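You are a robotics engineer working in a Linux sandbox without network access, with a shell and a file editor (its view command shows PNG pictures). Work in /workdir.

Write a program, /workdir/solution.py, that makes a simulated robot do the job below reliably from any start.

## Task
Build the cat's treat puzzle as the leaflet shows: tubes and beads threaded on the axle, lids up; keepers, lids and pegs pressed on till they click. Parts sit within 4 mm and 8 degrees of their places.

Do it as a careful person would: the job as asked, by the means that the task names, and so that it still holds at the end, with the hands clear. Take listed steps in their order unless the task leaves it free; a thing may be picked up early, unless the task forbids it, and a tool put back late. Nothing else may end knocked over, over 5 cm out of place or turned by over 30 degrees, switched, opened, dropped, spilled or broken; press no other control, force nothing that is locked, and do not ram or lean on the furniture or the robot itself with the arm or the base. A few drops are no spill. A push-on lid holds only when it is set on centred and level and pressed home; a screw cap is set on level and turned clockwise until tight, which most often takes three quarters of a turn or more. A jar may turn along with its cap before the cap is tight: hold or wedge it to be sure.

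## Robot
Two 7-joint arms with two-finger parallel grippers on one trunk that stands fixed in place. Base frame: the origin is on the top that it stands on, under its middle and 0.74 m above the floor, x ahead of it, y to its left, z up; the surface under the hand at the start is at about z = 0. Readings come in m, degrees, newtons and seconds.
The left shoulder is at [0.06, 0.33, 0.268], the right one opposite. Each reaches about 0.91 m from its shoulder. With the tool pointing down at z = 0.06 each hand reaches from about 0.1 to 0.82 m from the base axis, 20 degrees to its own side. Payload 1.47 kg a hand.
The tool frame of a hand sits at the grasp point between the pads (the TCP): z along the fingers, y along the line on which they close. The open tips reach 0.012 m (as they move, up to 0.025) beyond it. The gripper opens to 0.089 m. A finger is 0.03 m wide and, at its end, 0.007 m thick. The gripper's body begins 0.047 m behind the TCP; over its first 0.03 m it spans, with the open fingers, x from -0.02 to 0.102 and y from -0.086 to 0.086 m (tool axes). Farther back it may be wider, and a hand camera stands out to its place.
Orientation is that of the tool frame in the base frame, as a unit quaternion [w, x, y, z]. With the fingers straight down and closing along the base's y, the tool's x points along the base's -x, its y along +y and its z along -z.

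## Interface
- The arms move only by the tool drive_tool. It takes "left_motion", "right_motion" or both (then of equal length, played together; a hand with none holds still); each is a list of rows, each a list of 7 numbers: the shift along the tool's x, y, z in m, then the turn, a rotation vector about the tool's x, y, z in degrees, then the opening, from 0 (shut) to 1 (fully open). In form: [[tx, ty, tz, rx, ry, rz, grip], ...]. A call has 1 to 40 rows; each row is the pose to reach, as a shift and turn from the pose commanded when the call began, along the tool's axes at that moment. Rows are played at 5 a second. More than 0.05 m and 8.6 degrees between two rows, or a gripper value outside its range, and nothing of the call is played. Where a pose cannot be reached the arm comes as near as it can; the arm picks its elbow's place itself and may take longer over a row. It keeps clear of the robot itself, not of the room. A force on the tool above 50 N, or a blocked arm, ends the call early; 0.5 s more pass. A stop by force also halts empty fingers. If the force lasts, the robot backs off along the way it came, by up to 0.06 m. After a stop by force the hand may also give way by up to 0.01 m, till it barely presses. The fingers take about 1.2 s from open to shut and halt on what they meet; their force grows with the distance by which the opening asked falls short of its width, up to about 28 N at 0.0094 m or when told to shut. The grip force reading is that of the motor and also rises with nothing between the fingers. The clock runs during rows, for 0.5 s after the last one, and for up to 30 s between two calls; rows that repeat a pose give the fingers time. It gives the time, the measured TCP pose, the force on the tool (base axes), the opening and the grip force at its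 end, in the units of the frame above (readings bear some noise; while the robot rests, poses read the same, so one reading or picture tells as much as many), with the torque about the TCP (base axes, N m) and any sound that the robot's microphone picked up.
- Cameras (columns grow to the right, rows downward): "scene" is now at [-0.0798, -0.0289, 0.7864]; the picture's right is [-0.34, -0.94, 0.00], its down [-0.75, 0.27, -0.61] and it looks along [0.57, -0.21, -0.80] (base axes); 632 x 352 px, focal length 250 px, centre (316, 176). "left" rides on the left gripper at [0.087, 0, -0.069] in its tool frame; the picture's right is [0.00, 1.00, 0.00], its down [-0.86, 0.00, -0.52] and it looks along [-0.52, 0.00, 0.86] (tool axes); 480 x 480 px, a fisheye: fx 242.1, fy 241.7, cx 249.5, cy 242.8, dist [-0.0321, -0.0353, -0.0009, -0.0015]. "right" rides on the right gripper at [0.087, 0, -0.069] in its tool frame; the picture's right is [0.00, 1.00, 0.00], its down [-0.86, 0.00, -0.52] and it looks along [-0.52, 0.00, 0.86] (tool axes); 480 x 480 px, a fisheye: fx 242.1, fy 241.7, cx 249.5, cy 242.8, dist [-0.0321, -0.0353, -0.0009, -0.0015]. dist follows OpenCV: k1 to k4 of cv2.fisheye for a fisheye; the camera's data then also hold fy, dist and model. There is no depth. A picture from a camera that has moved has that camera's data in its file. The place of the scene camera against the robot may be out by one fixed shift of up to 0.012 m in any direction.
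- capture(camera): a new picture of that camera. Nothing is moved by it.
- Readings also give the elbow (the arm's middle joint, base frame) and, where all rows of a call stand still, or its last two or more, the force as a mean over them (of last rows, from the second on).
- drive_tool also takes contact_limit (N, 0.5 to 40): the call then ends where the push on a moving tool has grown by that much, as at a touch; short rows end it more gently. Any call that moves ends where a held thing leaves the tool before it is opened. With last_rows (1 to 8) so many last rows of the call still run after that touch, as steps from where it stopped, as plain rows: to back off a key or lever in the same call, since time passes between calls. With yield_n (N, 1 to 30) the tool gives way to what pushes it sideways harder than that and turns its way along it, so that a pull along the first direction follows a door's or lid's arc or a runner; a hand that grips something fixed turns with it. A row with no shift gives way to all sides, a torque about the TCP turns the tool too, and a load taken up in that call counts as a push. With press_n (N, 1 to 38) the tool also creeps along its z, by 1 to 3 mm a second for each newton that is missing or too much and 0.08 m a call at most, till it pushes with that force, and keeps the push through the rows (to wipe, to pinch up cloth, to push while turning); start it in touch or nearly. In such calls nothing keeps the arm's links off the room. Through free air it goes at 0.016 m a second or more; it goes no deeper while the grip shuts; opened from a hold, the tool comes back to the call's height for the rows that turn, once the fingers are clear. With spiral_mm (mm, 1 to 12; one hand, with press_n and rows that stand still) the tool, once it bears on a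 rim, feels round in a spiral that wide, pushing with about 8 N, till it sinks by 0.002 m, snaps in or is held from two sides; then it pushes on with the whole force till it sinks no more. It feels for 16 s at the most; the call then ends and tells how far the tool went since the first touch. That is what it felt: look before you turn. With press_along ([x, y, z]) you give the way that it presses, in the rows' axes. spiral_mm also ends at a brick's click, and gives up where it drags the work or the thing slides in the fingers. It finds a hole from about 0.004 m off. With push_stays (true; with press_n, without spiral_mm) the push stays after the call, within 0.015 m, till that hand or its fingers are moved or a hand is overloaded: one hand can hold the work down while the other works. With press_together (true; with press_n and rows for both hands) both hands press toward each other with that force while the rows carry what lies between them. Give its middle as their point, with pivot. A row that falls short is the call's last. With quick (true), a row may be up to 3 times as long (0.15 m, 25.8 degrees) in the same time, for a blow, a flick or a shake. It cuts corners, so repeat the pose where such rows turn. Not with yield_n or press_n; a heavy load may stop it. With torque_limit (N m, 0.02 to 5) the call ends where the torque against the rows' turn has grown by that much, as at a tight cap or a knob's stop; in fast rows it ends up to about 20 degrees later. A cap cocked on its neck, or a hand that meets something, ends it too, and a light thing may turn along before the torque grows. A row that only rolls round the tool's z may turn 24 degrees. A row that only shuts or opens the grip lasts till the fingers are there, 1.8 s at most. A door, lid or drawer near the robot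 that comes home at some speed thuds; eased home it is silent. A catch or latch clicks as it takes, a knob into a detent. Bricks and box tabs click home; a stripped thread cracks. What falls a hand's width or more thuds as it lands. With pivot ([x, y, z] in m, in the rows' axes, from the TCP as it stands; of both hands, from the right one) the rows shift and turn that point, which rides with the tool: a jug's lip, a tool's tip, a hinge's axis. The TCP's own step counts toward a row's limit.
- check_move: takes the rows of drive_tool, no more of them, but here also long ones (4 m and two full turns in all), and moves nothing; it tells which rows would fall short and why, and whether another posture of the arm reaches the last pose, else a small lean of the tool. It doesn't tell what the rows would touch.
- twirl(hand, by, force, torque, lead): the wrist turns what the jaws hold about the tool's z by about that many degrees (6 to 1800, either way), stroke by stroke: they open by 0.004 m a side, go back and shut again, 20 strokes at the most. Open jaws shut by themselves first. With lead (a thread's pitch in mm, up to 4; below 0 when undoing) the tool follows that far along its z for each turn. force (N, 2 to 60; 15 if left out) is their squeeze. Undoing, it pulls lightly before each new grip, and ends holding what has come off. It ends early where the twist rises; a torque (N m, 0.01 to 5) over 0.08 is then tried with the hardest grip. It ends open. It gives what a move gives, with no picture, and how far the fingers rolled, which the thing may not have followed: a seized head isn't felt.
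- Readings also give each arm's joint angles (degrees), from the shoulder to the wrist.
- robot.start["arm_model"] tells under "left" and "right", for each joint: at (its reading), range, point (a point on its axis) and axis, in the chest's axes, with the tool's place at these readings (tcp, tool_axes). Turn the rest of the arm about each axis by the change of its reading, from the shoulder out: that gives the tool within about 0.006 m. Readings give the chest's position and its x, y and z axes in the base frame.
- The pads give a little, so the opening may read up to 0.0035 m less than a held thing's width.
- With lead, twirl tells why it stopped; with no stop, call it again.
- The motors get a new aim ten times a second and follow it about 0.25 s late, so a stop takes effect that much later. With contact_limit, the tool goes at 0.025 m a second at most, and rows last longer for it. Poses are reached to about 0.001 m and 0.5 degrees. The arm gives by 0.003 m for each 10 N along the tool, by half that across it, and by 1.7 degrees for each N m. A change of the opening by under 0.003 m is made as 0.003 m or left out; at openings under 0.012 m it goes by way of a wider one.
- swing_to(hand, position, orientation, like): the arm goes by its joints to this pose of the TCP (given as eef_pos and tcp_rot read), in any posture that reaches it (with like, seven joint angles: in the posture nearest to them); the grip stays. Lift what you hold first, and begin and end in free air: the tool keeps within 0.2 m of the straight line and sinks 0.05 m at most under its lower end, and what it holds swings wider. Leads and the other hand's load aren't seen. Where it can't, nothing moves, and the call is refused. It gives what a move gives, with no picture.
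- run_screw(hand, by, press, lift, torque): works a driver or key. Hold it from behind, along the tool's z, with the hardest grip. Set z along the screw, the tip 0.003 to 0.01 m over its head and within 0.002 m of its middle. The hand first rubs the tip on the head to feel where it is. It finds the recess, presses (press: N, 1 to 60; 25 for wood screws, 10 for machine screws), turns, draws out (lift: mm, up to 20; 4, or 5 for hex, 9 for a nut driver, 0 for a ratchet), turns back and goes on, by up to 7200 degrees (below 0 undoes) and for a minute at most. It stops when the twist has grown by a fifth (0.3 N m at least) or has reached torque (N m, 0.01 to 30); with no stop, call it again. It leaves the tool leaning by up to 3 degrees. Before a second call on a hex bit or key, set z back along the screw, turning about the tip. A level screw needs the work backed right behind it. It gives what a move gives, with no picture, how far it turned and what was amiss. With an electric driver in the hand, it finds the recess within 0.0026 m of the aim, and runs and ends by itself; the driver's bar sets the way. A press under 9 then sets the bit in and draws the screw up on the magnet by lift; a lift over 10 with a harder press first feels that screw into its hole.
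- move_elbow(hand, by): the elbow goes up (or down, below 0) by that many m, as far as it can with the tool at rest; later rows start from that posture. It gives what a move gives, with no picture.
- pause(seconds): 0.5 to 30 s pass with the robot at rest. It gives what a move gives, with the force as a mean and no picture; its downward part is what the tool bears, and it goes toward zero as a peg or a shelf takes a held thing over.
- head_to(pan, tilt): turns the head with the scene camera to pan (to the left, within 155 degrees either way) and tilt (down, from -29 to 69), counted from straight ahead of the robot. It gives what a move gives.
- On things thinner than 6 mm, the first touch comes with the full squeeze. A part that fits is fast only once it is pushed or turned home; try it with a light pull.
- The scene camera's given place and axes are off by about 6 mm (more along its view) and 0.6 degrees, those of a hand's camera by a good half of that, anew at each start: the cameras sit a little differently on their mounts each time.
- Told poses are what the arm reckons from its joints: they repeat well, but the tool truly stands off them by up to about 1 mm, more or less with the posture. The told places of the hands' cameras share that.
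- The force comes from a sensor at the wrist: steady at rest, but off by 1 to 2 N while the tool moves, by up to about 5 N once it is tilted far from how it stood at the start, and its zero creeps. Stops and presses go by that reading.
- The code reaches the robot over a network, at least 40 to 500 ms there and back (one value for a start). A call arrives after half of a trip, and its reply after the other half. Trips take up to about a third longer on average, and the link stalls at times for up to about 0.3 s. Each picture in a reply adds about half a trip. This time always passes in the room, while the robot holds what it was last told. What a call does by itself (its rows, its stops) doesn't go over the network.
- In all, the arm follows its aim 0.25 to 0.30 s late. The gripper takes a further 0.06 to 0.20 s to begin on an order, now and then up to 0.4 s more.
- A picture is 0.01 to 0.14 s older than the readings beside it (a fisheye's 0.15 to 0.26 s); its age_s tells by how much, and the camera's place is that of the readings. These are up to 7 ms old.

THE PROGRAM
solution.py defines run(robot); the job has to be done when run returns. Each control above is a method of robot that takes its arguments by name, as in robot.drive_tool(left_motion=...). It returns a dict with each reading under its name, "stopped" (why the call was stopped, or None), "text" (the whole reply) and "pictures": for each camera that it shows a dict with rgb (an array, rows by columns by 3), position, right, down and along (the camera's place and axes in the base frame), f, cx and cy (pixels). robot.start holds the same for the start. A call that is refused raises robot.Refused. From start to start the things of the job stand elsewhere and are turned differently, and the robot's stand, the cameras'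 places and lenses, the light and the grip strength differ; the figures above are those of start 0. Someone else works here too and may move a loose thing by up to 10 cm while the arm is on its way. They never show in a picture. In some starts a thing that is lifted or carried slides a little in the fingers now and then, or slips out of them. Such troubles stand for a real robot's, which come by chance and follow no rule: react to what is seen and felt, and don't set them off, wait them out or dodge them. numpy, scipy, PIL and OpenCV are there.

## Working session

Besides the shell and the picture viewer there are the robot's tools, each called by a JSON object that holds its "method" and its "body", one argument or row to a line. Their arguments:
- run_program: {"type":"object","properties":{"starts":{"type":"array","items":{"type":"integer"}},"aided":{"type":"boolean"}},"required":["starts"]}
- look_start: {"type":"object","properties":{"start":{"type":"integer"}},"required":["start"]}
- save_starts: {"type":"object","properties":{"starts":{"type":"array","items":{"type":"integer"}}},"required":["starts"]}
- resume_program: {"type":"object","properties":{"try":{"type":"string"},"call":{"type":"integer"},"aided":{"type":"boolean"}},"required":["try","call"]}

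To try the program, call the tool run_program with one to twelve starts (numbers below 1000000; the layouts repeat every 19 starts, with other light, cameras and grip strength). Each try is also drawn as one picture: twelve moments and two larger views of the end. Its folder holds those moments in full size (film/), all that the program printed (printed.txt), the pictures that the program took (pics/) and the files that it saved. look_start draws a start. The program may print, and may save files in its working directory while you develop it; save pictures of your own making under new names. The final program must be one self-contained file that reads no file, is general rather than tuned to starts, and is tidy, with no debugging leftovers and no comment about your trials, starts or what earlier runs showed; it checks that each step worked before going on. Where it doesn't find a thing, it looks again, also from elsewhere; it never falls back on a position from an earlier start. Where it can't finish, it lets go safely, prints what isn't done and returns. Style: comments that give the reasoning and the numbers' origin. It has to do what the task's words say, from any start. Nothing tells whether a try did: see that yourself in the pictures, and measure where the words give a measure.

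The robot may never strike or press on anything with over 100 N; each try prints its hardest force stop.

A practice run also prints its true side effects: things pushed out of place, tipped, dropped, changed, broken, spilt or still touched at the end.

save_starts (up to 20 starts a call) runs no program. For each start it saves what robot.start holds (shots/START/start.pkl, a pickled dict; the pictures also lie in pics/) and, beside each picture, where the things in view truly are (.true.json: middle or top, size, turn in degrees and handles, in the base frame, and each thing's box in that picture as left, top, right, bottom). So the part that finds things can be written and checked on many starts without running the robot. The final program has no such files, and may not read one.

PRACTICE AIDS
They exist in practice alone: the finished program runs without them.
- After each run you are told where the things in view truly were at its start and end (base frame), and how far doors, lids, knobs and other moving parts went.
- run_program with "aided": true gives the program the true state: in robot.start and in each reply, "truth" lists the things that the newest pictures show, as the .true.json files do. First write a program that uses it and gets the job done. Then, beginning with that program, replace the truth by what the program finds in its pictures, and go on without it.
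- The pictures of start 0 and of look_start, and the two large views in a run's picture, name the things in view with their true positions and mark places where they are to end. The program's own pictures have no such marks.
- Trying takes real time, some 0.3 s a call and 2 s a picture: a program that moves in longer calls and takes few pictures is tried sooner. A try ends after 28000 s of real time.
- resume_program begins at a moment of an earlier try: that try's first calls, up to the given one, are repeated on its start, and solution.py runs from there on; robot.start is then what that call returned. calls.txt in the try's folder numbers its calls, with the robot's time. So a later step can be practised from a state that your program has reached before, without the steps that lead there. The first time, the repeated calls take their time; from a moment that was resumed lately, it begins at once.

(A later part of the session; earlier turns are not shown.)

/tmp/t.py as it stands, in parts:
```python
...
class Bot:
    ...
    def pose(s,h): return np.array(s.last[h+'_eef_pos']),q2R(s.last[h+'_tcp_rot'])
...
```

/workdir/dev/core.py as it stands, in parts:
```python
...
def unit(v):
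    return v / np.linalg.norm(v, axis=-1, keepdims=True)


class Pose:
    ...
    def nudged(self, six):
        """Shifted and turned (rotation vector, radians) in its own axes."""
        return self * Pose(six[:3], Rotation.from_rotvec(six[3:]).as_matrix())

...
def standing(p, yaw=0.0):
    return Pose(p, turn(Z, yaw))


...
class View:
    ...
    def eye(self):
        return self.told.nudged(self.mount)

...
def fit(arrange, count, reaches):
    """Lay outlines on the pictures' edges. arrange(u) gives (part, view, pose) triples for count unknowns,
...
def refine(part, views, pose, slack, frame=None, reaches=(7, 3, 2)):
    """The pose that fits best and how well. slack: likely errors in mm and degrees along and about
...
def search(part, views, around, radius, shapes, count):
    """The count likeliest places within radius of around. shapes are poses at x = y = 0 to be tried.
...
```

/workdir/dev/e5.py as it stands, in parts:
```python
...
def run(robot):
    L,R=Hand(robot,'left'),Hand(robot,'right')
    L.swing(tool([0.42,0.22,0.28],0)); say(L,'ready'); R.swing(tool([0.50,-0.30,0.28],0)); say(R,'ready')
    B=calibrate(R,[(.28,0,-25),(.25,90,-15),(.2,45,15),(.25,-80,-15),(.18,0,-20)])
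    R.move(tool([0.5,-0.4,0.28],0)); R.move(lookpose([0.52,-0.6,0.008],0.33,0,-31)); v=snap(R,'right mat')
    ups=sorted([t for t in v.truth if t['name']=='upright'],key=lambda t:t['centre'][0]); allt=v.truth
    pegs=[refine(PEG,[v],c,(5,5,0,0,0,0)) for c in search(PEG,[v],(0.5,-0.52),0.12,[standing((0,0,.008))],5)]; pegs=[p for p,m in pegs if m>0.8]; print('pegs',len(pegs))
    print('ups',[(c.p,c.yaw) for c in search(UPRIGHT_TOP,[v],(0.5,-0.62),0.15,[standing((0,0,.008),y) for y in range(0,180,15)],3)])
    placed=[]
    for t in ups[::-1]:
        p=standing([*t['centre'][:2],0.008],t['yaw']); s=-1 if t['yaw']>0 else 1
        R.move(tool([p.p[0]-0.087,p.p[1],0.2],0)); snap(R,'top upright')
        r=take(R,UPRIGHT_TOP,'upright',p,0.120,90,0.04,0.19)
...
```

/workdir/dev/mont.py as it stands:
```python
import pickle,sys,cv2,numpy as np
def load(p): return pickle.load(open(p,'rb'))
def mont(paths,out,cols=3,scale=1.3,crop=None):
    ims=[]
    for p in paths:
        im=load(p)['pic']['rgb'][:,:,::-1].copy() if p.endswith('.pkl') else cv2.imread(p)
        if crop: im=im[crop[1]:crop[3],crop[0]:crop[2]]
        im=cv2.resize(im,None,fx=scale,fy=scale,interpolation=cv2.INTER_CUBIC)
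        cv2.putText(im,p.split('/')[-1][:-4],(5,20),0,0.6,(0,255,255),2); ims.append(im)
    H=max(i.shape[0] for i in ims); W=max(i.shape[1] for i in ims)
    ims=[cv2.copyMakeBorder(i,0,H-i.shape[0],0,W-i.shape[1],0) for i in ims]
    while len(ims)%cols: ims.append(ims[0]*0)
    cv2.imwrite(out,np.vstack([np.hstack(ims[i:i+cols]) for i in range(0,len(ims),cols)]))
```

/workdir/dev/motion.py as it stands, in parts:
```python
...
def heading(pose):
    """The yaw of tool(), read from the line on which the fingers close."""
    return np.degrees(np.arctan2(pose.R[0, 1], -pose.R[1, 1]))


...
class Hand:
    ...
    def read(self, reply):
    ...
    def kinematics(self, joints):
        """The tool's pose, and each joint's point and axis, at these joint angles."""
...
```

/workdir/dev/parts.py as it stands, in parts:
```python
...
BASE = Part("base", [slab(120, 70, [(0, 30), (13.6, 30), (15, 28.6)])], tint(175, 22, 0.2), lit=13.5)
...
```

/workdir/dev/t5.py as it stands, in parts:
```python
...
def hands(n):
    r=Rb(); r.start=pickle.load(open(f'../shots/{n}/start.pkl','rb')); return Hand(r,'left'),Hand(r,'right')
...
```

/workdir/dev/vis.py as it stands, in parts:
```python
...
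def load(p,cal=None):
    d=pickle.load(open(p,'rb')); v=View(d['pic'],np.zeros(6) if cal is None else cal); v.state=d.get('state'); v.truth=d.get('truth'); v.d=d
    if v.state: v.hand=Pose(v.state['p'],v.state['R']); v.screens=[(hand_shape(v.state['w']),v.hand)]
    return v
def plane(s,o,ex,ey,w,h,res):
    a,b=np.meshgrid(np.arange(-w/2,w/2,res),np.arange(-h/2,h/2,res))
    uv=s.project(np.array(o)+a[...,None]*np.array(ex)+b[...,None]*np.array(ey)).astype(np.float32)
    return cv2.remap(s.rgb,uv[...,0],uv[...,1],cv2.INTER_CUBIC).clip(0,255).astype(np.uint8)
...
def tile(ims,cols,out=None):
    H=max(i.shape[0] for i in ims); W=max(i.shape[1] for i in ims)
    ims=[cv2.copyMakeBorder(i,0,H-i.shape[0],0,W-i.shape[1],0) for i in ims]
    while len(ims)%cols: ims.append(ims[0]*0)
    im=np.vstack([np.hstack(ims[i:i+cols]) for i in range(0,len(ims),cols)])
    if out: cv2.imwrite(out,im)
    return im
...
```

View /workdir/runs/009_start1/film.png

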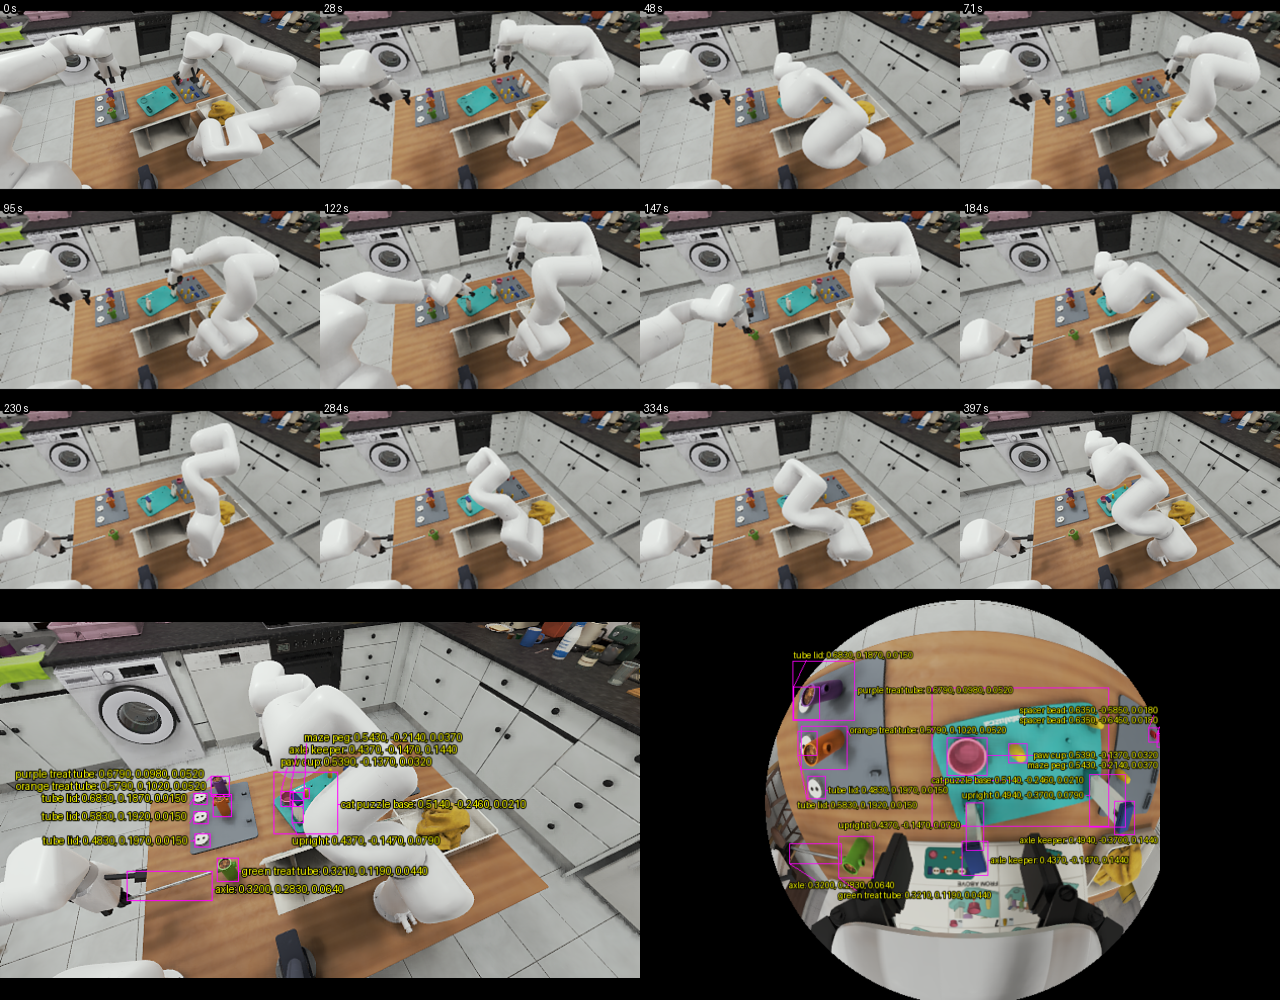

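```bash
cd /workdir/runs; for s in 2 3; do echo ==== $s; sed -e "s/, 'stops so far[^}]*}.*//; s/'stopped': 'stopped in row/'ST/; s/(right hand): the force on the tool changed by as much[^}]*}/touch}/; s/J \[[^]]*\]//" 009_start$s/printed.txt | grep -E "CAL|MOVED|LOST|snap|heard|finger|touch r|truth (axle \[|maze)|pegs|  base|hover fit|left the|leaves" | cut -c1-150; done; grep -B8 -A6 LOST 009_start2/printed.txt | cut -c1-420
```

```text
==== 2
CAL right [ 0.8679  1.5628  0.6994 -3.2271  3.1693 -6.0197] [ 0.4988 -0.199  -0.0004] 104.69661803177871 0.9661954517516902
pegs 3
  hover fit upright [-0.2993  0.8838  0.    ] 0.0 0.91
  base [ 0.2208 -0.1888  0.    ] 0.09 0.91
 touch r [ 0.4213 -0.1004  0.1344] err [ 0.6 -0.  -0.4] [-0.1  0.2  0.1] F [ 0.  -0.4  0.6] w 0.0161  {'ST 2 touch}
  hover fit upright [-0.6894  0.2617  0.    ] 0.2 0.93
  base [-0.8562  0.6283  0.    ] -0.14 0.9
 touch r [ 0.4794 -0.3232  0.1353] err [0.3 0.7 0.5] [ 0.  0. -0.] F [0.2 0.2 0.6] w 0.0161  {'ST 2 touch}
CAL left [ 0.0044  1.3931  2.5332 -1.8256  3.3941 -3.4897] [ 0.4988 -0.1993  0.0003] 104.57187540846813 0.8918128654970761
  hover fit green [-1.5927  0.0629  0.    ] 1.5 0.94
      truth axle [0.564, 0.043, 0.186] yaw 9.0 tilt 0
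      truth axle [0.32, 0.283, 0.068] yaw -90.0 tilt 0
  hover fit keeper [-0.3774  2.3765  0.    ] 0.5 0.95
  base [0.7361 0.2879 0.    ] -0.03 0.77
 touch r [ 0.4222 -0.0997  0.1605] err [ 0.8 -0.2  4.5] [-0.3 -0.2  0.2] F [0.1 0.  0.4] w 0.0468  {'ST 2 touch}
      truth maze peg [0.442, -0.451, 0.03] yaw 96.0 tilt 0
      truth maze peg [0.487, -0.499, 0.03] yaw 96.0 tilt 0
 finger r [ 0.4216 -0.0995  0.1764] err [ 0.3 -0.4  5.1] [ 0.2 -0.5 -0.2] F [ 0.1 -0.2  0.7] w 0.0  {'ST 1 touch}
   step3 r [ 0.422  -0.0978  0.1749]  F [-2.1 -2.2 18.9] w 0.0  {'time': 209.8, 'heard': 'snap'} heard: snap
  MOVED keeper [ 51. -25.   0.]
  hover fit keeper [-0.7656  1.087   0.    ] -0.4 0.91
  base [-0.4234  0.2071  0.    ] -0.0 0.91
 touch r [ 0.4789 -0.3228  0.1606] err [-0.3 -0.6  4.7] [ 0.1 -0.4  0.4] F [ 0.3 -0.2  1. ] w 0.0468  {'ST 2 touch}
 finger r [ 0.4802 -0.3225  0.1765] err [ 1.  -0.1  5.2] [ 0.  -0.2 -0. ] F [ 0.1 -0.2  0.8] w 0.0  {'ST 1 touch}
   step4 r [ 0.4807 -0.3221  0.1747]  F [-2.  -0.5 23.8] w 0.0  {'time': 264.7, 'heard': 'snap'} heard: snap
  hover fit peg [ 0.4076 -0.3076  0.    ] 0.0 1.0
  base [ 0.3835 -0.3086  0.    ] 0.02 0.72
 touch r [ 0.5953 -0.2975  0.0561] err [ 0.2 -0.3  7.4] [ 0.  -0.1 -0.3] F [ 0.5 -0.7  1. ] w 0.0208  {'ST 1 touch}
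 finger r [ 0.5948 -0.2975  0.0881] err [-0.1 -0.2  4.8] [-0.1 -0.1  0.2] F [0.6 0.2 0.8] w 0.0  {'ST 1 touch}
   step5 r [ 0.5974 -0.2979  0.0837]  F [-1.6  0.  21.6] w 0.0  {'time': 316.1, 'heard': 'snap'} heard: snap
      truth maze peg [0.596, -0.298, 0.037] yaw 110.0 tilt 2
  hover fit peg [0.6356 0.0655 0.    ] 0.0 1.0
      truth maze peg [0.426, -0.505, 0.168] yaw 96.0 tilt 2
 over r [ 0.4975 -0.2694  0.2096] err [ -30.  -103.4  126.1] [-0.3  0.3 -4.8] F [ 0.5 -0.2  0. ] w 0.0  {'ST 7 (right hand): the held thing left the t
  LOST peg
      truth maze peg [0.5, -0.414, 0.014] yaw -33.0 tilt 113
      truth axle [0.32, 0.283, 0.065] yaw -90.0 tilt 1
  hover fit cup [-0.5427  1.1904  0.    ] 0.0 0.99
  base [-0.5102 -0.8128  0.    ] -0.08 0.75
 touch r [ 0.5229 -0.0894  0.051 ] err [-0.1  0.  -0.3] [-0.   0.1  0.1] F [ 0.3 -0.1  0.6] w 0.0551  {'ST 2 touch}
==== 3
CAL right [ 1.8165  0.8381 -2.6531  2.3136 -1.8422  4.537 ] [ 0.5312 -0.2442  0.0005] 91.85459623716241 0.9611708482676224
pegs 3
  hover fit upright [ 0.0511 -0.6557  0.    ] -0.1 0.88
  base [ 0.9798 -0.1853  0.    ] -0.09 0.91
 touch r [ 0.4788 -0.1303  0.1348] err [-0.1  0.1 -0.1] [ 0.1  0.1 -0.1] F [-0.5 -0.1  0.3] w 0.016  {'ST 2 touch}
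  hover fit upright [ 0.4374 -0.4864  0.    ] 0.6 0.9
  base [-1.7902  0.2049  0.    ] -0.06 0.91
 touch r [ 0.4836 -0.3602  0.1356] err [0.  0.4 0.2] [ 0.1 -0.1 -0.4] F [ 0.2 -0.2  0.8] w 0.016  {'ST 2 touch}
CAL left [-1.6758  7.0035 -1.953   4.3615  0.32   -0.878 ] [ 0.5324 -0.2428 -0.0003] 91.62922068421646 0.8361629881154499
  hover fit green [1.7167 0.9537 0.    ] 1.2 0.97
      truth axle [0.567, 0.022, 0.187] yaw -3.0 tilt 0
      truth axle [0.32, 0.284, 0.068] yaw -90.0 tilt 0
  hover fit keeper [ 0.9938 -1.0298  0.    ] -0.1 0.99
      truth maze peg [0.456, -0.458, 0.03] yaw 90.0 tilt 0
  base [ 1.5519 -1.5452  0.    ] 0.05 0.77
 touch r [ 0.4785 -0.1301  0.161 ] err [0.1 1.8 5.2] [-0.1 -0.2 -0.1] F [-0.3  0.   1. ] w 0.0468  {'ST 2 touch}
      truth maze peg [0.496, -0.51, 0.03] yaw 90.0 tilt 0
 finger r [ 0.4788 -0.1317  0.1767] err [0.4 0.1 5.4] [ 0.1  0.1 -0.1] F [ 0.1 -0.1  0.9] w 0.0  {'ST 1 touch}
   step3 r [ 0.4795 -0.1307  0.1753]  F [-3.3 -0.9 23.6] w 0.0  {'time': 175.9, 'heard': 'snap'} heard: snap
  hover fit keeper [ 0.2235 -1.414   0.    ] 0.5 1.0
  base [-0.8477  1.4966  0.    ] -0.07 0.91
 touch r [ 0.4837 -0.361   0.1607] err [-0.8  0.6  4.9] [ 0.1 -0.1 -0. ] F [-0.3 -0.1  1. ] w 0.0468  {'ST 1 touch}
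 finger r [ 0.4842 -0.361   0.1767] err [-0.3  0.1  5.4] [ 0.2  0.  -0. ] F [-0.2 -0.1  1.1] w 0.0  {'ST 1 touch}
   step3 r [ 0.486  -0.3603  0.1754]  F [-4.2 -0.9 23.3] w 0.0  {'time': 216.2, 'heard': 'snap'} heard: snap
  hover fit peg [ 1.3191 -1.0468  0.    ] 0.0 1.0
  base [-0.1623 -0.6602  0.    ] 0.05 0.78
 touch r [ 0.6033 -0.363   0.0563] err [ 1.1 -0.2  7.1] [ 0.3 -0.1 -0.4] F [ 0.  -0.3  0.6] w 0.0208  {'ST 2 touch}
 finger r [ 0.6022 -0.3621  0.0895] err [-0.3  0.7  6.2] [-0.1 -0.1  0.2] F [-0.1 -0.1  0.2] w 0.0  {'ST 1 touch}
  hover fit peg [ 1.3787 -0.6784  0.    ] 0.0 1.0
      truth maze peg [0.435, -0.51, 0.198] yaw 90.0 tilt 0
      truth maze peg [0.566, -0.22, 0.071] yaw 91.0 tilt 0
      truth maze peg [0.604, -0.362, 0.04] yaw 91.0 tilt 7
  base [-0.068   1.4747  0.    ] 0.06 0.77
 touch r [ 0.5671 -0.2185  0.055 ] err [ 0.7 -0.2  5.8] [ 0.  -0.1  0.2] F [ 1.1 -0.2 -2.9] w 0.0208  {'ST 2 touch}
      truth axle [0.32, 0.284, 0.066] yaw -90.0 tilt 2
      truth maze peg [0.566, -0.218, 0.042] yaw 92.0 tilt 0
 finger r [ 0.5659 -0.2176  0.0886] err [-0.2  0.7  5.3] [ 0.  -0.1 -0.2] F [0.  0.2 0.1] w 0.0  {'ST 1 touch}
   step4 r [ 0.5673 -0.2179  0.084 ]  F [-1.  -0.4 17.8] w 0.0  {'time': 300.0, 'heard': 'snap'} heard: snap
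      truth maze peg [0.566, -0.219, 0.037] yaw 92.0 tilt 1
  hover fit cup [0.5176 0.2913 0.    ] 0.0 0.98
  base [-0.2135 -0.499   0.    ] -0.01 0.69
 touch r [ 0.5804 -0.1416  0.0513] err [ 0.8  0.7 -0.2] [ 0.1 -0.1  0. ] F [0.2 0.3 0.8] w 0.0556  {'ST 2 touch}
      truth maze peg [0.596, -0.298, 0.037] yaw 110.0 tilt 2
  hover fit peg [0.6356 0.0655 0.    ] 0.0 1.0
 down r [ 0.426  -0.5043  0.0414] err [-0.5 -0.4 -0.6] [ 0.1 -0.5 -0.3] F [ 0.2  0.1 -0.1] w 0.0359 J [ 24.  13. -47. 142.  19.  30. -40.] {'time': 329.1}
 grip r [ 0.4262 -0.5043  0.0415] err [-0.3 -0.4 -0.5] [ 0.1 -0.5 -0.3] F [0.1 0.  0.1] w 0.0208 J [ 24.  13. -47. 142.  19.  30. -40.] {'time': 330.8}
 lifted r [ 0.426  -0.505   0.2098]  F [ 0.2  0.  -0.1] w 0.0143 J [ 28. -17. -50. 131. -15.  61. -14.] {'time': 334.3}
   pic 53 r lifted peg t=334.3
      truth maze peg [0.426, -0.505, 0.168] yaw 96.0 tilt 2
 over r [ 0.4975 -0.2694  0.2096] err [ -30.  -103.4  126.1] [-0.3  0.3 -4.8] F [ 0.5 -0.2  0. ] w 0.0 J [ 40.  -4. -32. 124.  -3.  60.   0.] {'stopped': 'stopped in row 7 (right hand): the held thing left the tool; the commanded pose is now the', 'time': 336.5, 'heard': 'thud', 'stopped in row 7 (right hand)': 'the held thing left the tool; the commanded pose is now the measured one'} heard: thud
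  LOST peg
   pic 54 r lost t=336.5
      truth maze peg [0.5, -0.414, 0.014] yaw -33.0 tilt 113
   pic 55 r lost t=338.5
      truth axle [0.32, 0.283, 0.065] yaw -90.0 tilt 1
   pic 56 r hover cup t=341.5
  hover fit cup [-0.5427  1.1904  0.    ] 0.0 0.99
```

```bash
cd /workdir/runs; f() { sed -e "s/, 'stops so far[^}]*}.*//; s/'stopped': 'stopped in row/'ST/; s/(right hand): the force on the tool changed by as much[^}]*}/touch}/; s/J \[[^]]*\]//" $1; }; f 009_start3/printed.txt | grep -A24 -m1 "peg settle0" | cut -c1-130; echo; f 009_start2/printed.txt | grep -A24 -m1 "peg settle0" | cut -c1-130; cd ../dev; python3 -c "
from mont import *
d='/workdir/runs/009_start3/'
mont([d+'v%03d.pkl'%i for i in (6,7,8,10,31,34,47,49,50)],'/workdir/v/m.png',3,1.1)"
```

```text
  peg settle0 r [ 0.6015 -0.3625  0.0623] err [-0.7  0.3  0.1] [-0.   0.1  0.2] F [ 0.  -0.1  0. ] w 0.0208  {'time': 237.8}
  peg settle1 r [ 0.6023 -0.3629  0.0622] err [ 0.1 -0.1  0. ] [-0.   0.1  0.2] F [ 0.   0.  -0.2] w 0.0208  {'time': 238.8}
 touch r [ 0.6033 -0.363   0.0563] err [ 1.1 -0.2  7.1] [ 0.3 -0.1 -0.4] F [ 0.  -0.3  0.6] w 0.0208  {'ST 2 touch}
   step0 r [ 0.6036 -0.3629  0.0561]  F [-1.2 -0.2  3.7] w 0.0208  {'time': 241.3}
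   step1 r [ 0.6037 -0.3629  0.0561]  F [-4.  -0.6  8.6] w 0.0208  {'time': 242.5}
   step2 r [ 0.6043 -0.3628  0.0555]  F [-4.5 -0.7 11.7] w 0.0208  {'time': 243.7}
   step3 r [ 0.6046 -0.3628  0.0553]  F [-3.9 -1.2 13.1] w 0.0208  {'time': 244.8}
   pic 48 r seated peg t=244.8
   pic 49 r set peg t=248.8
 finger r [ 0.6022 -0.3621  0.0895] err [-0.3  0.7  6.2] [-0.1 -0.1  0.2] F [-0.1 -0.1  0.2] w 0.0  {'ST 1 touch}
   step0 r [ 0.6032 -0.3629  0.0891]  F [0.1 0.2 3.1] w 0.0  {'time': 253.8}
   step1 r [ 0.6036 -0.3628  0.089 ]  F [ 0.9 -0.3  7.7] w 0.0  {'time': 255.0}
   step2 r [ 0.6039 -0.3634  0.088 ]  F [ 1.3 -0.4 10.7] w 0.0  {'time': 256.2}
   step3 r [ 0.6047 -0.3629  0.0875]  F [ 1.6 -0.3 13.9] w 0.0  {'time': 257.4}
   step4 r [ 0.6051 -0.3625  0.0866]  F [ 2.2 -0.9 17.2] w 0.0  {'time': 258.5}
   step5 r [ 0.6055 -0.3626  0.0864]  F [ 1.7 -0.7 22.4] w 0.0  {'time': 259.7}
   step6 r [ 0.6059 -0.3626  0.0862]  F [ 1.8 -0.9 25.1] w 0.0  {'time': 260.9}
   step7 r [ 0.6059 -0.3623  0.0861]  F [ 1.  -1.2 30.1] w 0.0  {'time': 262.1}
 eased r [ 0.6026 -0.3622  0.0893] err [0.1 0.6 6. ] [-0.1 -0.1  0.2] F [ 0.4  0.1 -0.2] w 0.0  {'time': 263.1}
   pic 50 r pressed peg t=264.2
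   pic 51 r hover peg t=268.0
  hover fit peg [ 1.3787 -0.6784  0.    ] 0.0 1.0
 down r [ 0.4372 -0.511   0.0423] err [ 0.5 -0.   0.3] [0.1 0.1 0.1] F [0.3 0.  0.1] w 0.036  {'time': 270.8}
 grip r [ 0.4372 -0.511   0.0422] err [ 0.5 -0.   0.2] [0.1 0.1 0.1] F [ 0.3 -0.2  0.2] w 0.0208  {'time': 272.4}
 lifted r [ 0.436  -0.511   0.2101]  F [0.2 0.  0.2] w 0.0208  {'time': 275.4}

  peg settle0 r [ 0.5952 -0.2973  0.0622] err [ 0.1 -0.1  0.5] [0.1 0.1 0.1] F [ 0.  -0.3  0.1] w 0.0208  {'time': 289.3}
  peg settle1 r [ 0.5951 -0.297   0.0611] err [ 0.   0.2 -0.6] [0.1 0.1 0.1] F [ 0.2 -0.3  0. ] w 0.0208  {'time': 290.4}
 touch r [ 0.5953 -0.2975  0.0561] err [ 0.2 -0.3  7.4] [ 0.  -0.1 -0.3] F [ 0.5 -0.7  1. ] w 0.0208  {'ST 1 touch}
   step0 r [ 0.5955 -0.2975  0.0558]  F [-0.6 -0.4  3.9] w 0.0208  {'time': 293.2}
   step1 r [ 0.5956 -0.2975  0.0557]  F [-1.3 -0.9  7.5] w 0.0208  {'time': 294.5}
   step2 r [ 0.5959 -0.2975  0.0545]  F [-1.8 -1.1  9.4] w 0.0208  {'time': 295.8}
   step3 r [ 0.596  -0.2977  0.0542]  F [-3.1 -1.1 11.2] w 0.0208  {'time': 297.3}
   step4 r [ 0.596  -0.2979  0.0533]  F [-5.  -1.  14.5] w 0.0208  {'time': 298.6}
   pic 49 r seated peg t=298.6
   pic 50 r set peg t=303.5
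      truth axle keeper [0.48, -0.323, 0.144] yaw 105.0 tilt 0
 finger r [ 0.5948 -0.2975  0.0881] err [-0.1 -0.2  4.8] [-0.1 -0.1  0.2] F [0.6 0.2 0.8] w 0.0  {'ST 1 touch}
   step0 r [ 0.5953 -0.2976  0.088 ]  F [ 0.1 -0.2  4.9] w 0.0  {'time': 309.4}
   step1 r [ 0.5966 -0.2977  0.0877]  F [ 0.5 -0.6  8.8] w 0.0  {'time': 310.8}
   step2 r [ 0.5977 -0.2977  0.0878]  F [ 0.3  0.2 13.1] w 0.0  {'time': 312.1}
   step3 r [ 0.5985 -0.2973  0.0873]  F [ 1.  -0.1 16.7] w 0.0  {'time': 313.4}
   step4 r [ 0.5988 -0.2973  0.0868]  F [ 1.3  0.1 19.2] w 0.0  {'time': 314.7}
   step5 r [ 0.5974 -0.2979  0.0837]  F [-1.6  0.  21.6] w 0.0  {'time': 316.1, 'heard': 'snap'} heard: snap
   step6 r [ 0.5977 -0.2979  0.0836]  F [-2.8 -0.1 26.3] w 0.0  {'time': 317.6}
   step7 r [ 0.5978 -0.298   0.0835]  F [-4.3 -0.4 31.2] w 0.0  {'time': 318.9}
 eased r [ 0.595  -0.2977  0.0874] err [ 0.1 -0.4  4.1] [-0.1 -0.1  0.1] F [0.3 0.1 0. ] w 0.0  {'time': 320.0}
   pic 51 r pressed peg t=321.1
   pic 52 r hover peg t=325.7
      truth maze peg [0.596, -0.298, 0.037] yaw 110.0 tilt 2
  hover fit peg [0.6356 0.0655 0.    ] 0.0 1.0
```

View /workdir/v/m.png

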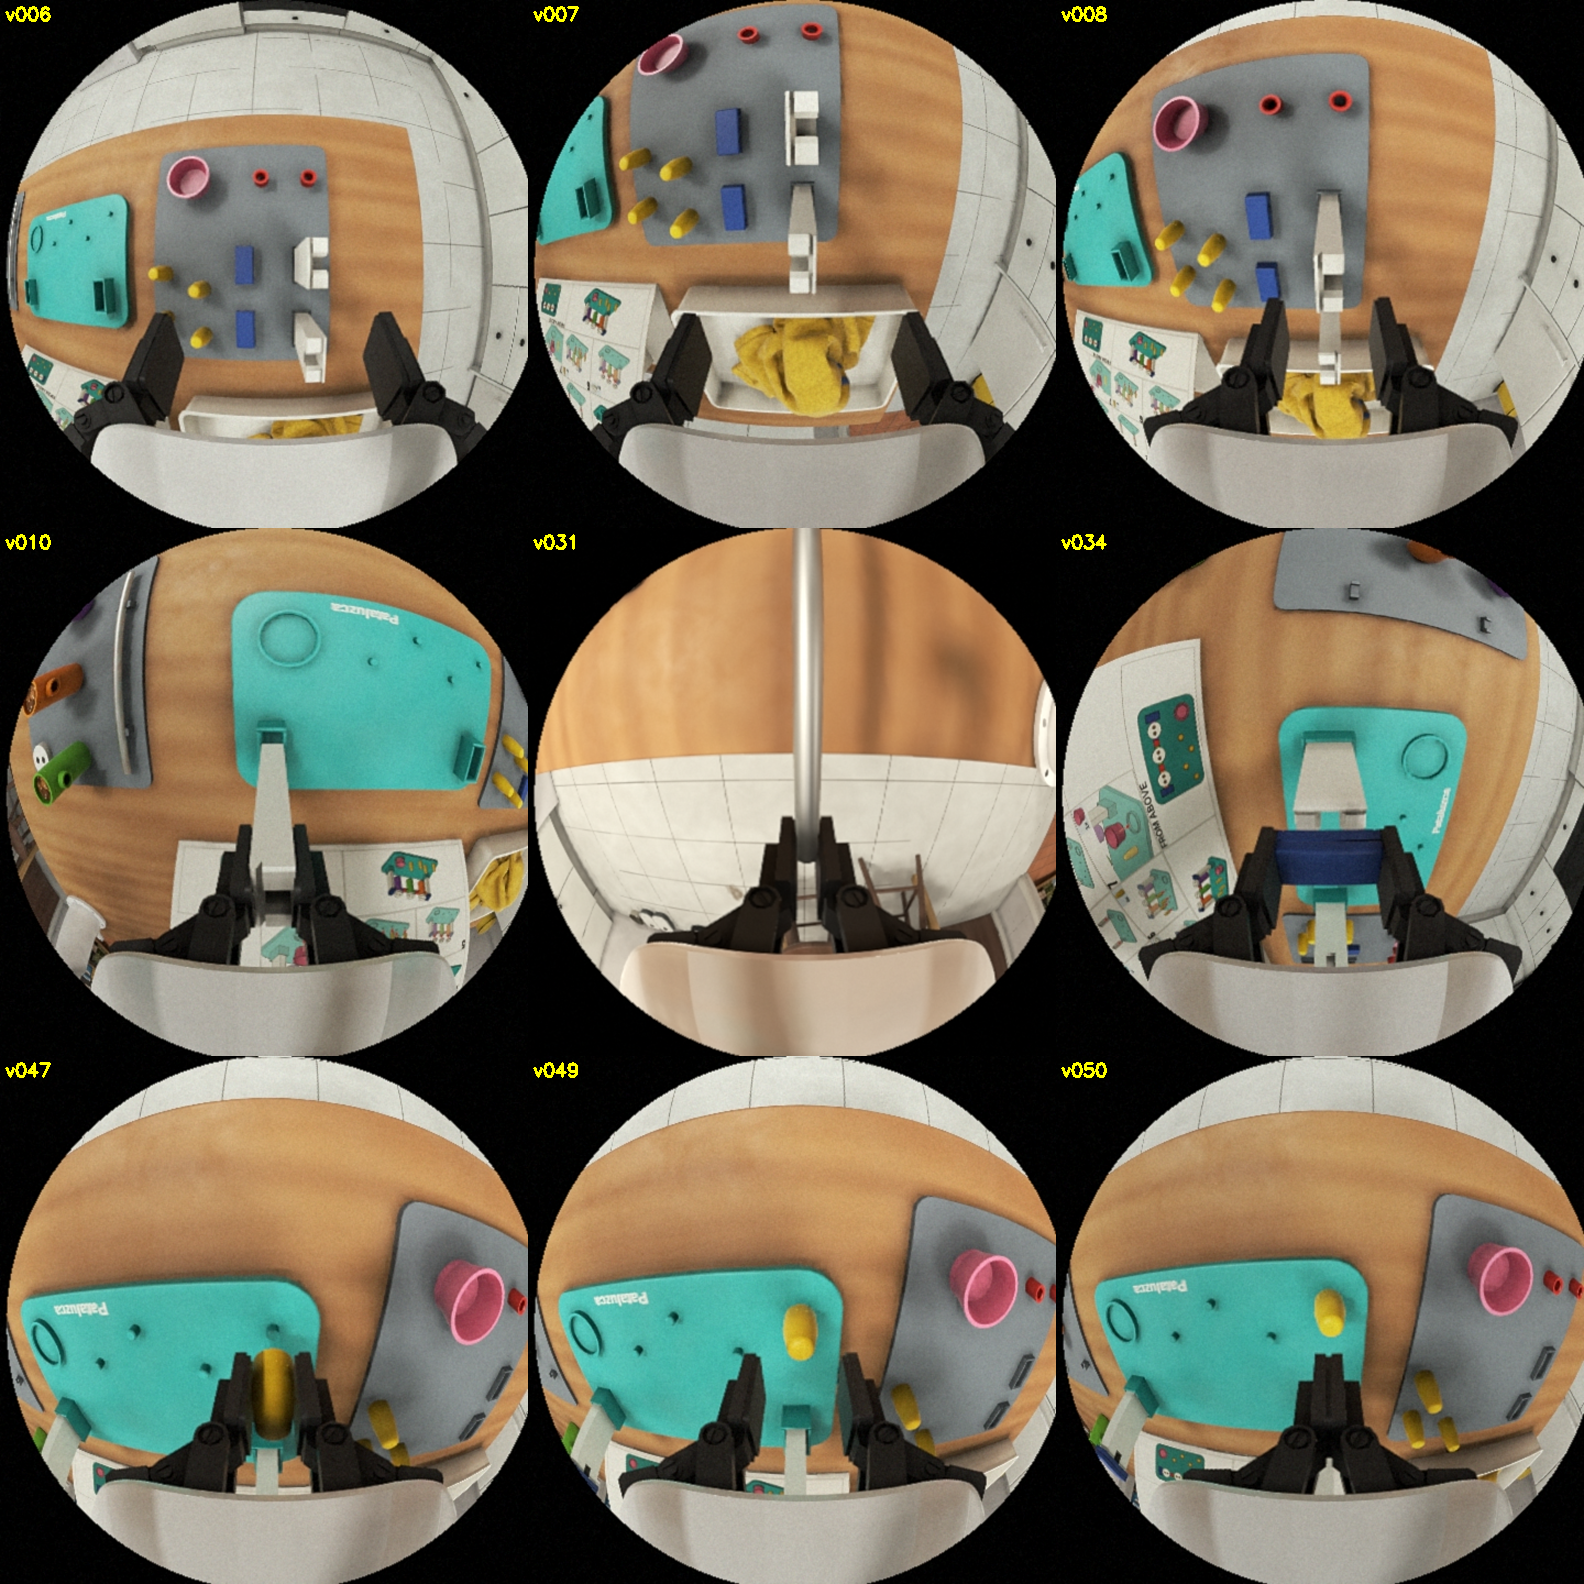

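```bash
cd /workdir/dev; cat >> vis.py <<'E'
def views(run,label=None,side=None):
    out=[]
    for p in sorted(glob.glob(f'/workdir/runs/{run}/v*.pkl')):
        d=pickle.load(open(p,'rb'))
        if (label is None or d['label'].startswith(label)) and side in (None,d['side']):
            v=load(p,d['mount'].copy()); v.n=int(p[-7:-4]); v.label=d['label']; out.append(v)
    return out
def true(v,name): return [standing([*t['centre'][:2],t['foot_top_z'][0]],t['yaw']) for t in v.truth if name in t['name']]
E
cat > t6.py <<'E'
from vis import *
ims=[]
for s in (1,2,3):
    for v in views(f'009_start{s}','top upright')+views(f'009_start{s}','right mat')+views(f'009_start{s}','hover upright')[:1]:
        T=true(v,'upright'); T=[t for t in T if t.p[1]<-0.55]; t=min(T,key=lambda t:np.linalg.norm(t.p[:2]-v.eye.p[:2]))
        ims.append(plane(v,t*[0,0,.128],t.R[:,0],t.R[:,1],.06,.07,.0002)[:,:,::-1])
tile(ims,6,'/workdir/v/a.png')
E
python3 t6.py
cat > t7.py <<'E'
from vis import *
np.set_printoptions(precision=1)
def calibrate(V,mount,pose,P=BASE):
    for v in V: v.mount=mount
    def arrange(u):
        mount[:]=u[:6]*np.repeat([0.004,0.007],3)
        there=pose.nudged(np.r_[u[6:9]*[.01,.01,.001],0,0,u[9]*0.05])
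        return [(P,v,there) for v in V]
    u,m=fit(arrange,10,(12,6,3,2)); return arrange(u)[0][2],m
for s in (1,2,3):
    A=views(f'009_start{s}',side='right'); cal=[v for v in A if v.label=='cal']; B=true(cal[0],'base')[0]
    use=[v for v in A if v.label.split()[0] in('over',) or v.label=='right mat']
    for name,V in (('cal',cal),('cal+first',cal+use[:2])):
        m=np.zeros(6); p,q=calibrate(V,m,B); print(s,name,m*1000,p.p*1000,round(p.yaw,2))
        for v in cal+use:
            v.mount=m; r,q=refine(BASE,[v],standing([*p.p[:2],0],p.yaw),(5,5,0,0,0,3)); t=true(v,'base')
            if name=='cal': print('    ',v.n,v.label,round(heading(v.hand)),(r.p-p.p)[:2]*1000,round(r.yaw-p.yaw,2),round(q,2),'truth moved',(t[0].p-B.p)[:2]*1000 if t else '')
E
python3 t7.py
```

```text
1 cal [ 1.5 -0.9 -3.7  0.9  0.5 -0.1] [ 516.1 -245.9   -0.3] 104.88
     1 cal 0 [-0.1  0.2] -0.0 1.0 truth moved [0. 0.]
     2 cal 90 [ 0.1 -0.1] 0.01 0.99 truth moved [0. 0.]
     3 cal 45 [0.2 0.1] -0.04 0.85 truth moved [0. 0.]
     4 cal -80 [-0.1  0. ] 0.08 1.0 truth moved [0. 0.]
     5 cal 0 [ 0.1 -0.2] -0.03 0.99 truth moved [0. 0.]
     6 right mat 0 [1.1 0.3] -0.04 0.93 truth moved [0. 0.]
     10 over upright 14 [ 0.4 -0.1] 0.07 0.94 truth moved [0. 0.]
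     16 over upright 15 [0.2 0.4] -0.03 0.9 truth moved [0. 0.]
     34 over keeper 105 [-0.1 -0.4] -0.07 0.77 truth moved [0. 0.]
     40 over keeper 105 [0.3 0.7] -0.05 0.91 truth moved [0. 0.]
     47 over peg 15 [-0.9  0.8] -0.29 0.76 truth moved [0. 0.]
     53 over peg 14 [-2.1  0.1] -0.6 0.75 truth moved [-2.  0.]
     59 over cup 14 [-2.9 -0.3] -0.54 0.69 truth moved [-2.  0.]
1 cal+first [ 1.7 -1.2 -3.5 -0.2  0.1 -1.7] [ 516.2 -245.9   -0.5] 104.96
2 cal [ 0.9  1.6  0.7 -3.3  3.2 -6.1] [ 498.8 -199.    -0.4] 104.7
     1 cal 0 [-0.4  0.4] -0.04 1.0 truth moved [0. 0.]
     2 cal 90 [-0.1  0.2] -0.02 1.0 truth moved [0. 0.]
     3 cal 45 [ 0.6 -0.1] 0.01 0.83 truth moved [0. 0.]
     4 cal -80 [ 0.1 -0. ] 0.04 1.0 truth moved [0. 0.]
     5 cal 0 [ 0.1 -0.2] -0.03 0.99 truth moved [0. 0.]
     6 right mat 0 [-1.   2.1] 0.0 0.94 truth moved [0. 0.]
     10 over upright 15 [ 0.2 -0.2] 0.09 0.91 truth moved [0. 0.]
     16 over upright 14 [-0.6  0.5] -0.05 0.9 truth moved [0. 0.]
     34 over keeper 104 [0.1 0.7] -0.08 0.77 truth moved [0. 0.]
     41 over keeper 105 [-0.3  0.9] -0.07 0.91 truth moved [0. 0.]
     48 over peg 15 [-0.1  0.6] -0.08 0.72 truth moved [0. 0.]
     58 over cup 15 [-0.4 -0.2] -0.15 0.75 truth moved [0. 0.]
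2 cal+first [ 1.   1.5  0.8 -3.2  2.6 -5.7] [ 498.8 -199.    -0.4] 104.68
3 cal [ 1.8  0.8 -2.7  2.3 -1.8  4.5] [ 531.2 -244.2    0.5] 91.86
     1 cal 0 [ 0.2 -0. ] 0.04 1.0 truth moved [0. 0.]
     2 cal 90 [-0.1  0. ] -0.05 1.0 truth moved [0. 0.]
     3 cal 45 [-0.5  0.1] -0.15 0.85 truth moved [0. 0.]
     4 cal -80 [-0.  -0.1] -0.02 0.99 truth moved [0. 0.]
     5 cal 0 [ 0. -0.] 0.15 0.98 truth moved [0. 0.]
     6 right mat 0 [-1.5  0.1] -0.09 0.94 truth moved [0. 0.]
     10 over upright 2 [ 1.  -0.2] -0.09 0.91 truth moved [0. 0.]
     16 over upright 1 [-0.8  0. ] -0.15 0.91 truth moved [0. 0.]
     34 over keeper 92 [ 0.7 -1.5] -0.1 0.77 truth moved [0. 0.]
     40 over keeper 91 [-0.1 -0. ] -0.19 0.9 truth moved [0. 0.]
     47 over peg 2 [-0.2 -0.7] -0.11 0.78 truth moved [0. 0.]
     53 over peg 1 [-0.4  0.8] -0.08 0.76 truth moved [0. 0.]
     59 over cup 2 [-0.5  0.3] -0.07 0.69 truth moved [-1.  0.]
3 cal+first [ 2.3  0.5 -2.1  1.7 -3.7  7.9] [ 531.2 -244.3   -0. ] 91.62
```

View /workdir/v/a.png

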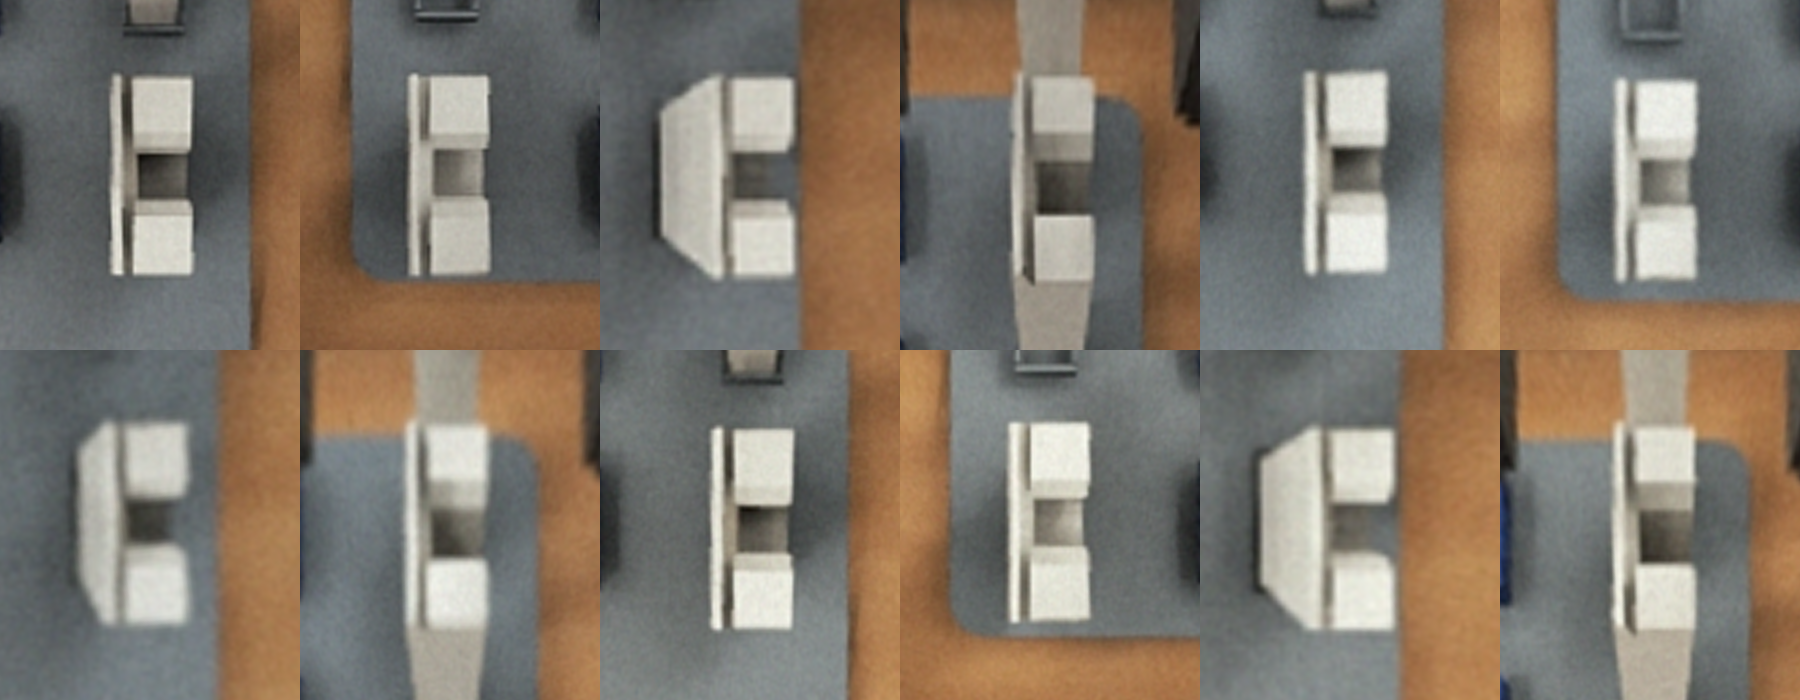

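```bash
cd /workdir/dev; cat > t8.py <<'E'
from t5 import *
import re
from scipy.optimize import nnls
A=[];b=[];info=[]
for s in (1,2,3):
    L,R=hands(s); lines=open(f'../runs/009_start{s}/printed.txt').read().split('\n')
    def parse(l):
        g=lambda k:np.array(re.search(k+r'\[([^\]]*)\]',l).group(1).split(),float)
        return g(' r '),g('F '),g('J ')
    i=0
    while i<len(lines):
        l=lines[i]
        if (l.startswith(' touch r') or l.startswith(' finger r')) and 'step1' in lines[i+2] and 'step2' in lines[i+3]:
            k=1
            while lines[i+k+1].startswith('   step') and 'stopped' not in lines[i+k+1]: k+=1
            p0,f0,j0=parse(lines[i+1]); p1,f1,j1=parse(lines[i+k]); n=k-1
            out=unit(np.r_[p0[:2]-[0.06,-0.33],0]); d=-0.002*Z if 'touch' in l[:8] else -0.003*Z-0.0006*out
            give=(p1-p0)-n*d; F=f1-f0
            pose,pts,ax=R.kinematics(j1); J=np.cross(ax,pose.p-0.02*Z-pts).T
            A.append(J*(J.T@F)); b.append(give); info.append((s,l[:8],np.linalg.norm(p0[:2]-[.06,-.33]),F,J,out))
        i+=1
A2=np.vstack(A); b2=np.concatenate(b)
for name,G in (('free',np.eye(7)),('groups',np.array([[1,1,0,0,0,0,0],[0,0,1,1,1,0,0],[0,0,0,0,0,1,1.]]).T),('one',np.ones((7,1)))):
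    c,_=nnls(A2@G,b2); c=G@c; print(name,1/np.maximum(c,1e-6),'rms mm',np.sqrt(np.mean((A2@c-b2)**2))*1000)
    if name=='groups': cc=c
for a,g,(s,l,r,F,J,out) in zip(A,b,info):
    C=J@np.diag(cc)@J.T; print(s,l,round(r,2),F,(g*1000).round(1),((a@cc)*1000).round(1),'ratio',round(out@C[:,2]/C[2,2],2),'mm/N',round(C[2,2]*1000,2))
E
python3 t8.py
```

```text
free [   5053.599     484.844     356.833     544.989 1000000.    1000000.          0.   ] rms mm 2.208522640893719
groups [    533.106     533.106     490.152     490.152     490.152 1000000.    1000000.   ] rms mm 2.3448557902470153
one [516.708 516.708 516.708 516.708 516.708 516.708 516.708] rms mm 2.4017394570745987
1  touch r 0.42 [-5.2 -1.1 13.9] [0.5 0.1 6. ] [2.4 0.4 3.1] ratio 0.88 mm/N 0.34
1  touch r 0.44 [-7.4 -0.4 16.5] [0.6 0.  6.1] [ 2.8 -1.   2.7] ratio 1.08 mm/N 0.32
1  touch r 0.42 [-2.5 -0.9  9.1] [ 1.  -0.2  3.8] [1.9 0.1 2.3] ratio 0.86 mm/N 0.34
1  finger  0.42 [-5.8 -0.9 32.5] [ 4.3  1.4 16.4] [ 7.8  1.8 10. ] ratio 0.8 mm/N 0.36
1  touch r 0.44 [-2.4  0.   9. ] [ 0.5 -1.1  3.9] [ 2.1 -0.7  2. ] ratio 1.05 mm/N 0.31
1  finger  0.44 [-6.3  0.1 30.8] [ 4.7 -2.5 13.6] [ 7.7 -2.7  8.1] ratio 1.0 mm/N 0.33
1  touch r 0.55 [-3.7  2.7 11.2] [ 1.3 -0.6  6.4] [3.5 2.  5. ] ratio 0.69 mm/N 0.6
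1  finger  0.55 [ 0.2 -0.5 11. ] [ 2.6 -0.5  7.6] [ 4.2 -1.4  6.5] ratio 0.66 mm/N 0.58
1  touch r 0.5 [-3.4  1.4  8.5] [0.2 0.3 3.3] [1.7 1.9 2.6] ratio 0.84 mm/N 0.44
1  finger  0.5 [-7.4  0.7 29.7] [ 4.4  0.1 15.1] [ 7.7  1.5 10.6] ratio 0.8 mm/N 0.44
1  touch r 0.52 [-2.2  0.5  7.2] [0.6 0.2 4.2] [1.7 1.5 2.8] ratio 0.77 mm/N 0.5
2  touch r 0.43 [-5.6 -4.5 16.9] [0.5 0.5 8.2] [3.7 2.3 6.5] ratio 0.77 mm/N 0.58
2  touch r 0.42 [-6.2 -1.  14.7] [1.  0.  5.9] [2.9 0.1 3.2] ratio 0.99 mm/N 0.38
2  touch r 0.43 [-2.3 -0.8 10.4] [1.  1.5 6.1] [2.4 2.6 5.1] ratio 0.72 mm/N 0.58
2  finger  0.43 [-6.1 -3.6 34. ] [ 5.1  3.5 19.6] [ 8.6  7.4 17.9] ratio 0.66 mm/N 0.61
2  touch r 0.42 [-2.9 -0.6 11.6] [ 1.7 -0.1  5.8] [3.4 0.3 4.3] ratio 0.82 mm/N 0.47
2  finger  0.42 [-6.5 -1.1 31.1] [ 5.3  0.4 16.5] [ 9.4  1.3 12.6] ratio 0.78 mm/N 0.49
2  touch r 0.54 [-4.4 -0.6 10.6] [ 0.5 -0.4  5.5] [ 3.1 -0.4  4.8] ratio 0.77 mm/N 0.68
2  finger  0.54 [-4.4 -0.2 26.3] [ 6.7 -0.1 16.5] [11.   1.  16.2] ratio 0.71 mm/N 0.7
2  touch r 0.52 [-1.8 -1.7  6.9] [0.8 0.4 4. ] [2.5 0.5 3.6] ratio 0.77 mm/N 0.71
3  touch r 0.46 [-4.7 -1.3 12.9] [0.4 0.3 6. ] [2.5 2.6 5. ] ratio 0.78 mm/N 0.54
3  touch r 0.43 [-5.7 -0.2 12.5] [0.9 0.3 4. ] [ 2.  -0.3  1.7] ratio 1.17 mm/N 0.3
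3  touch r 0.46 [-1.9 -0.6  8.3] [0.3 1.  3.9] [1.7 1.3 2.3] ratio 0.95 mm/N 0.36
3  finger  0.46 [-4.9 -2.2 29.6] [ 3.9  3.2 13.7] [6.8 4.4 8.8] ratio 0.93 mm/N 0.36
3  touch r 0.43 [-2.6  0.3  9.2] [1.3 0.4 3.8] [2.  0.6 2.2] ratio 0.97 mm/N 0.33
3  finger  0.43 [-5.6 -1.1 34.5] [ 5.4  0.2 16.5] [ 9.3  0.5 10.1] ratio 0.91 mm/N 0.35
3  touch r 0.54 [-2.7 -1.   9.4] [1.  0.1 5.2] [ 3.  -1.   4.4] ratio 0.75 mm/N 0.59
3  finger  0.54 [ 0.9 -1.4 27. ] [ 6.9  0.3 18. ] [11.8 -1.5 16.2] ratio 0.71 mm/N 0.59
3  touch r 0.52 [-3.9 -0.7  8.5] [0.1 0.  4. ] [1.9 0.3 2.9] ratio 0.83 mm/N 0.56
3  finger  0.52 [-6.6 -0.6 29. ] [ 5.2  0.7 16.1] [ 9.5  2.7 13.5] ratio 0.79 mm/N 0.57
3  touch r 0.55 [-2.3 -0.2  6.8] [0.8 0.3 4.1] [2.  1.2 3.4] ratio 0.74 mm/N 0.67
```

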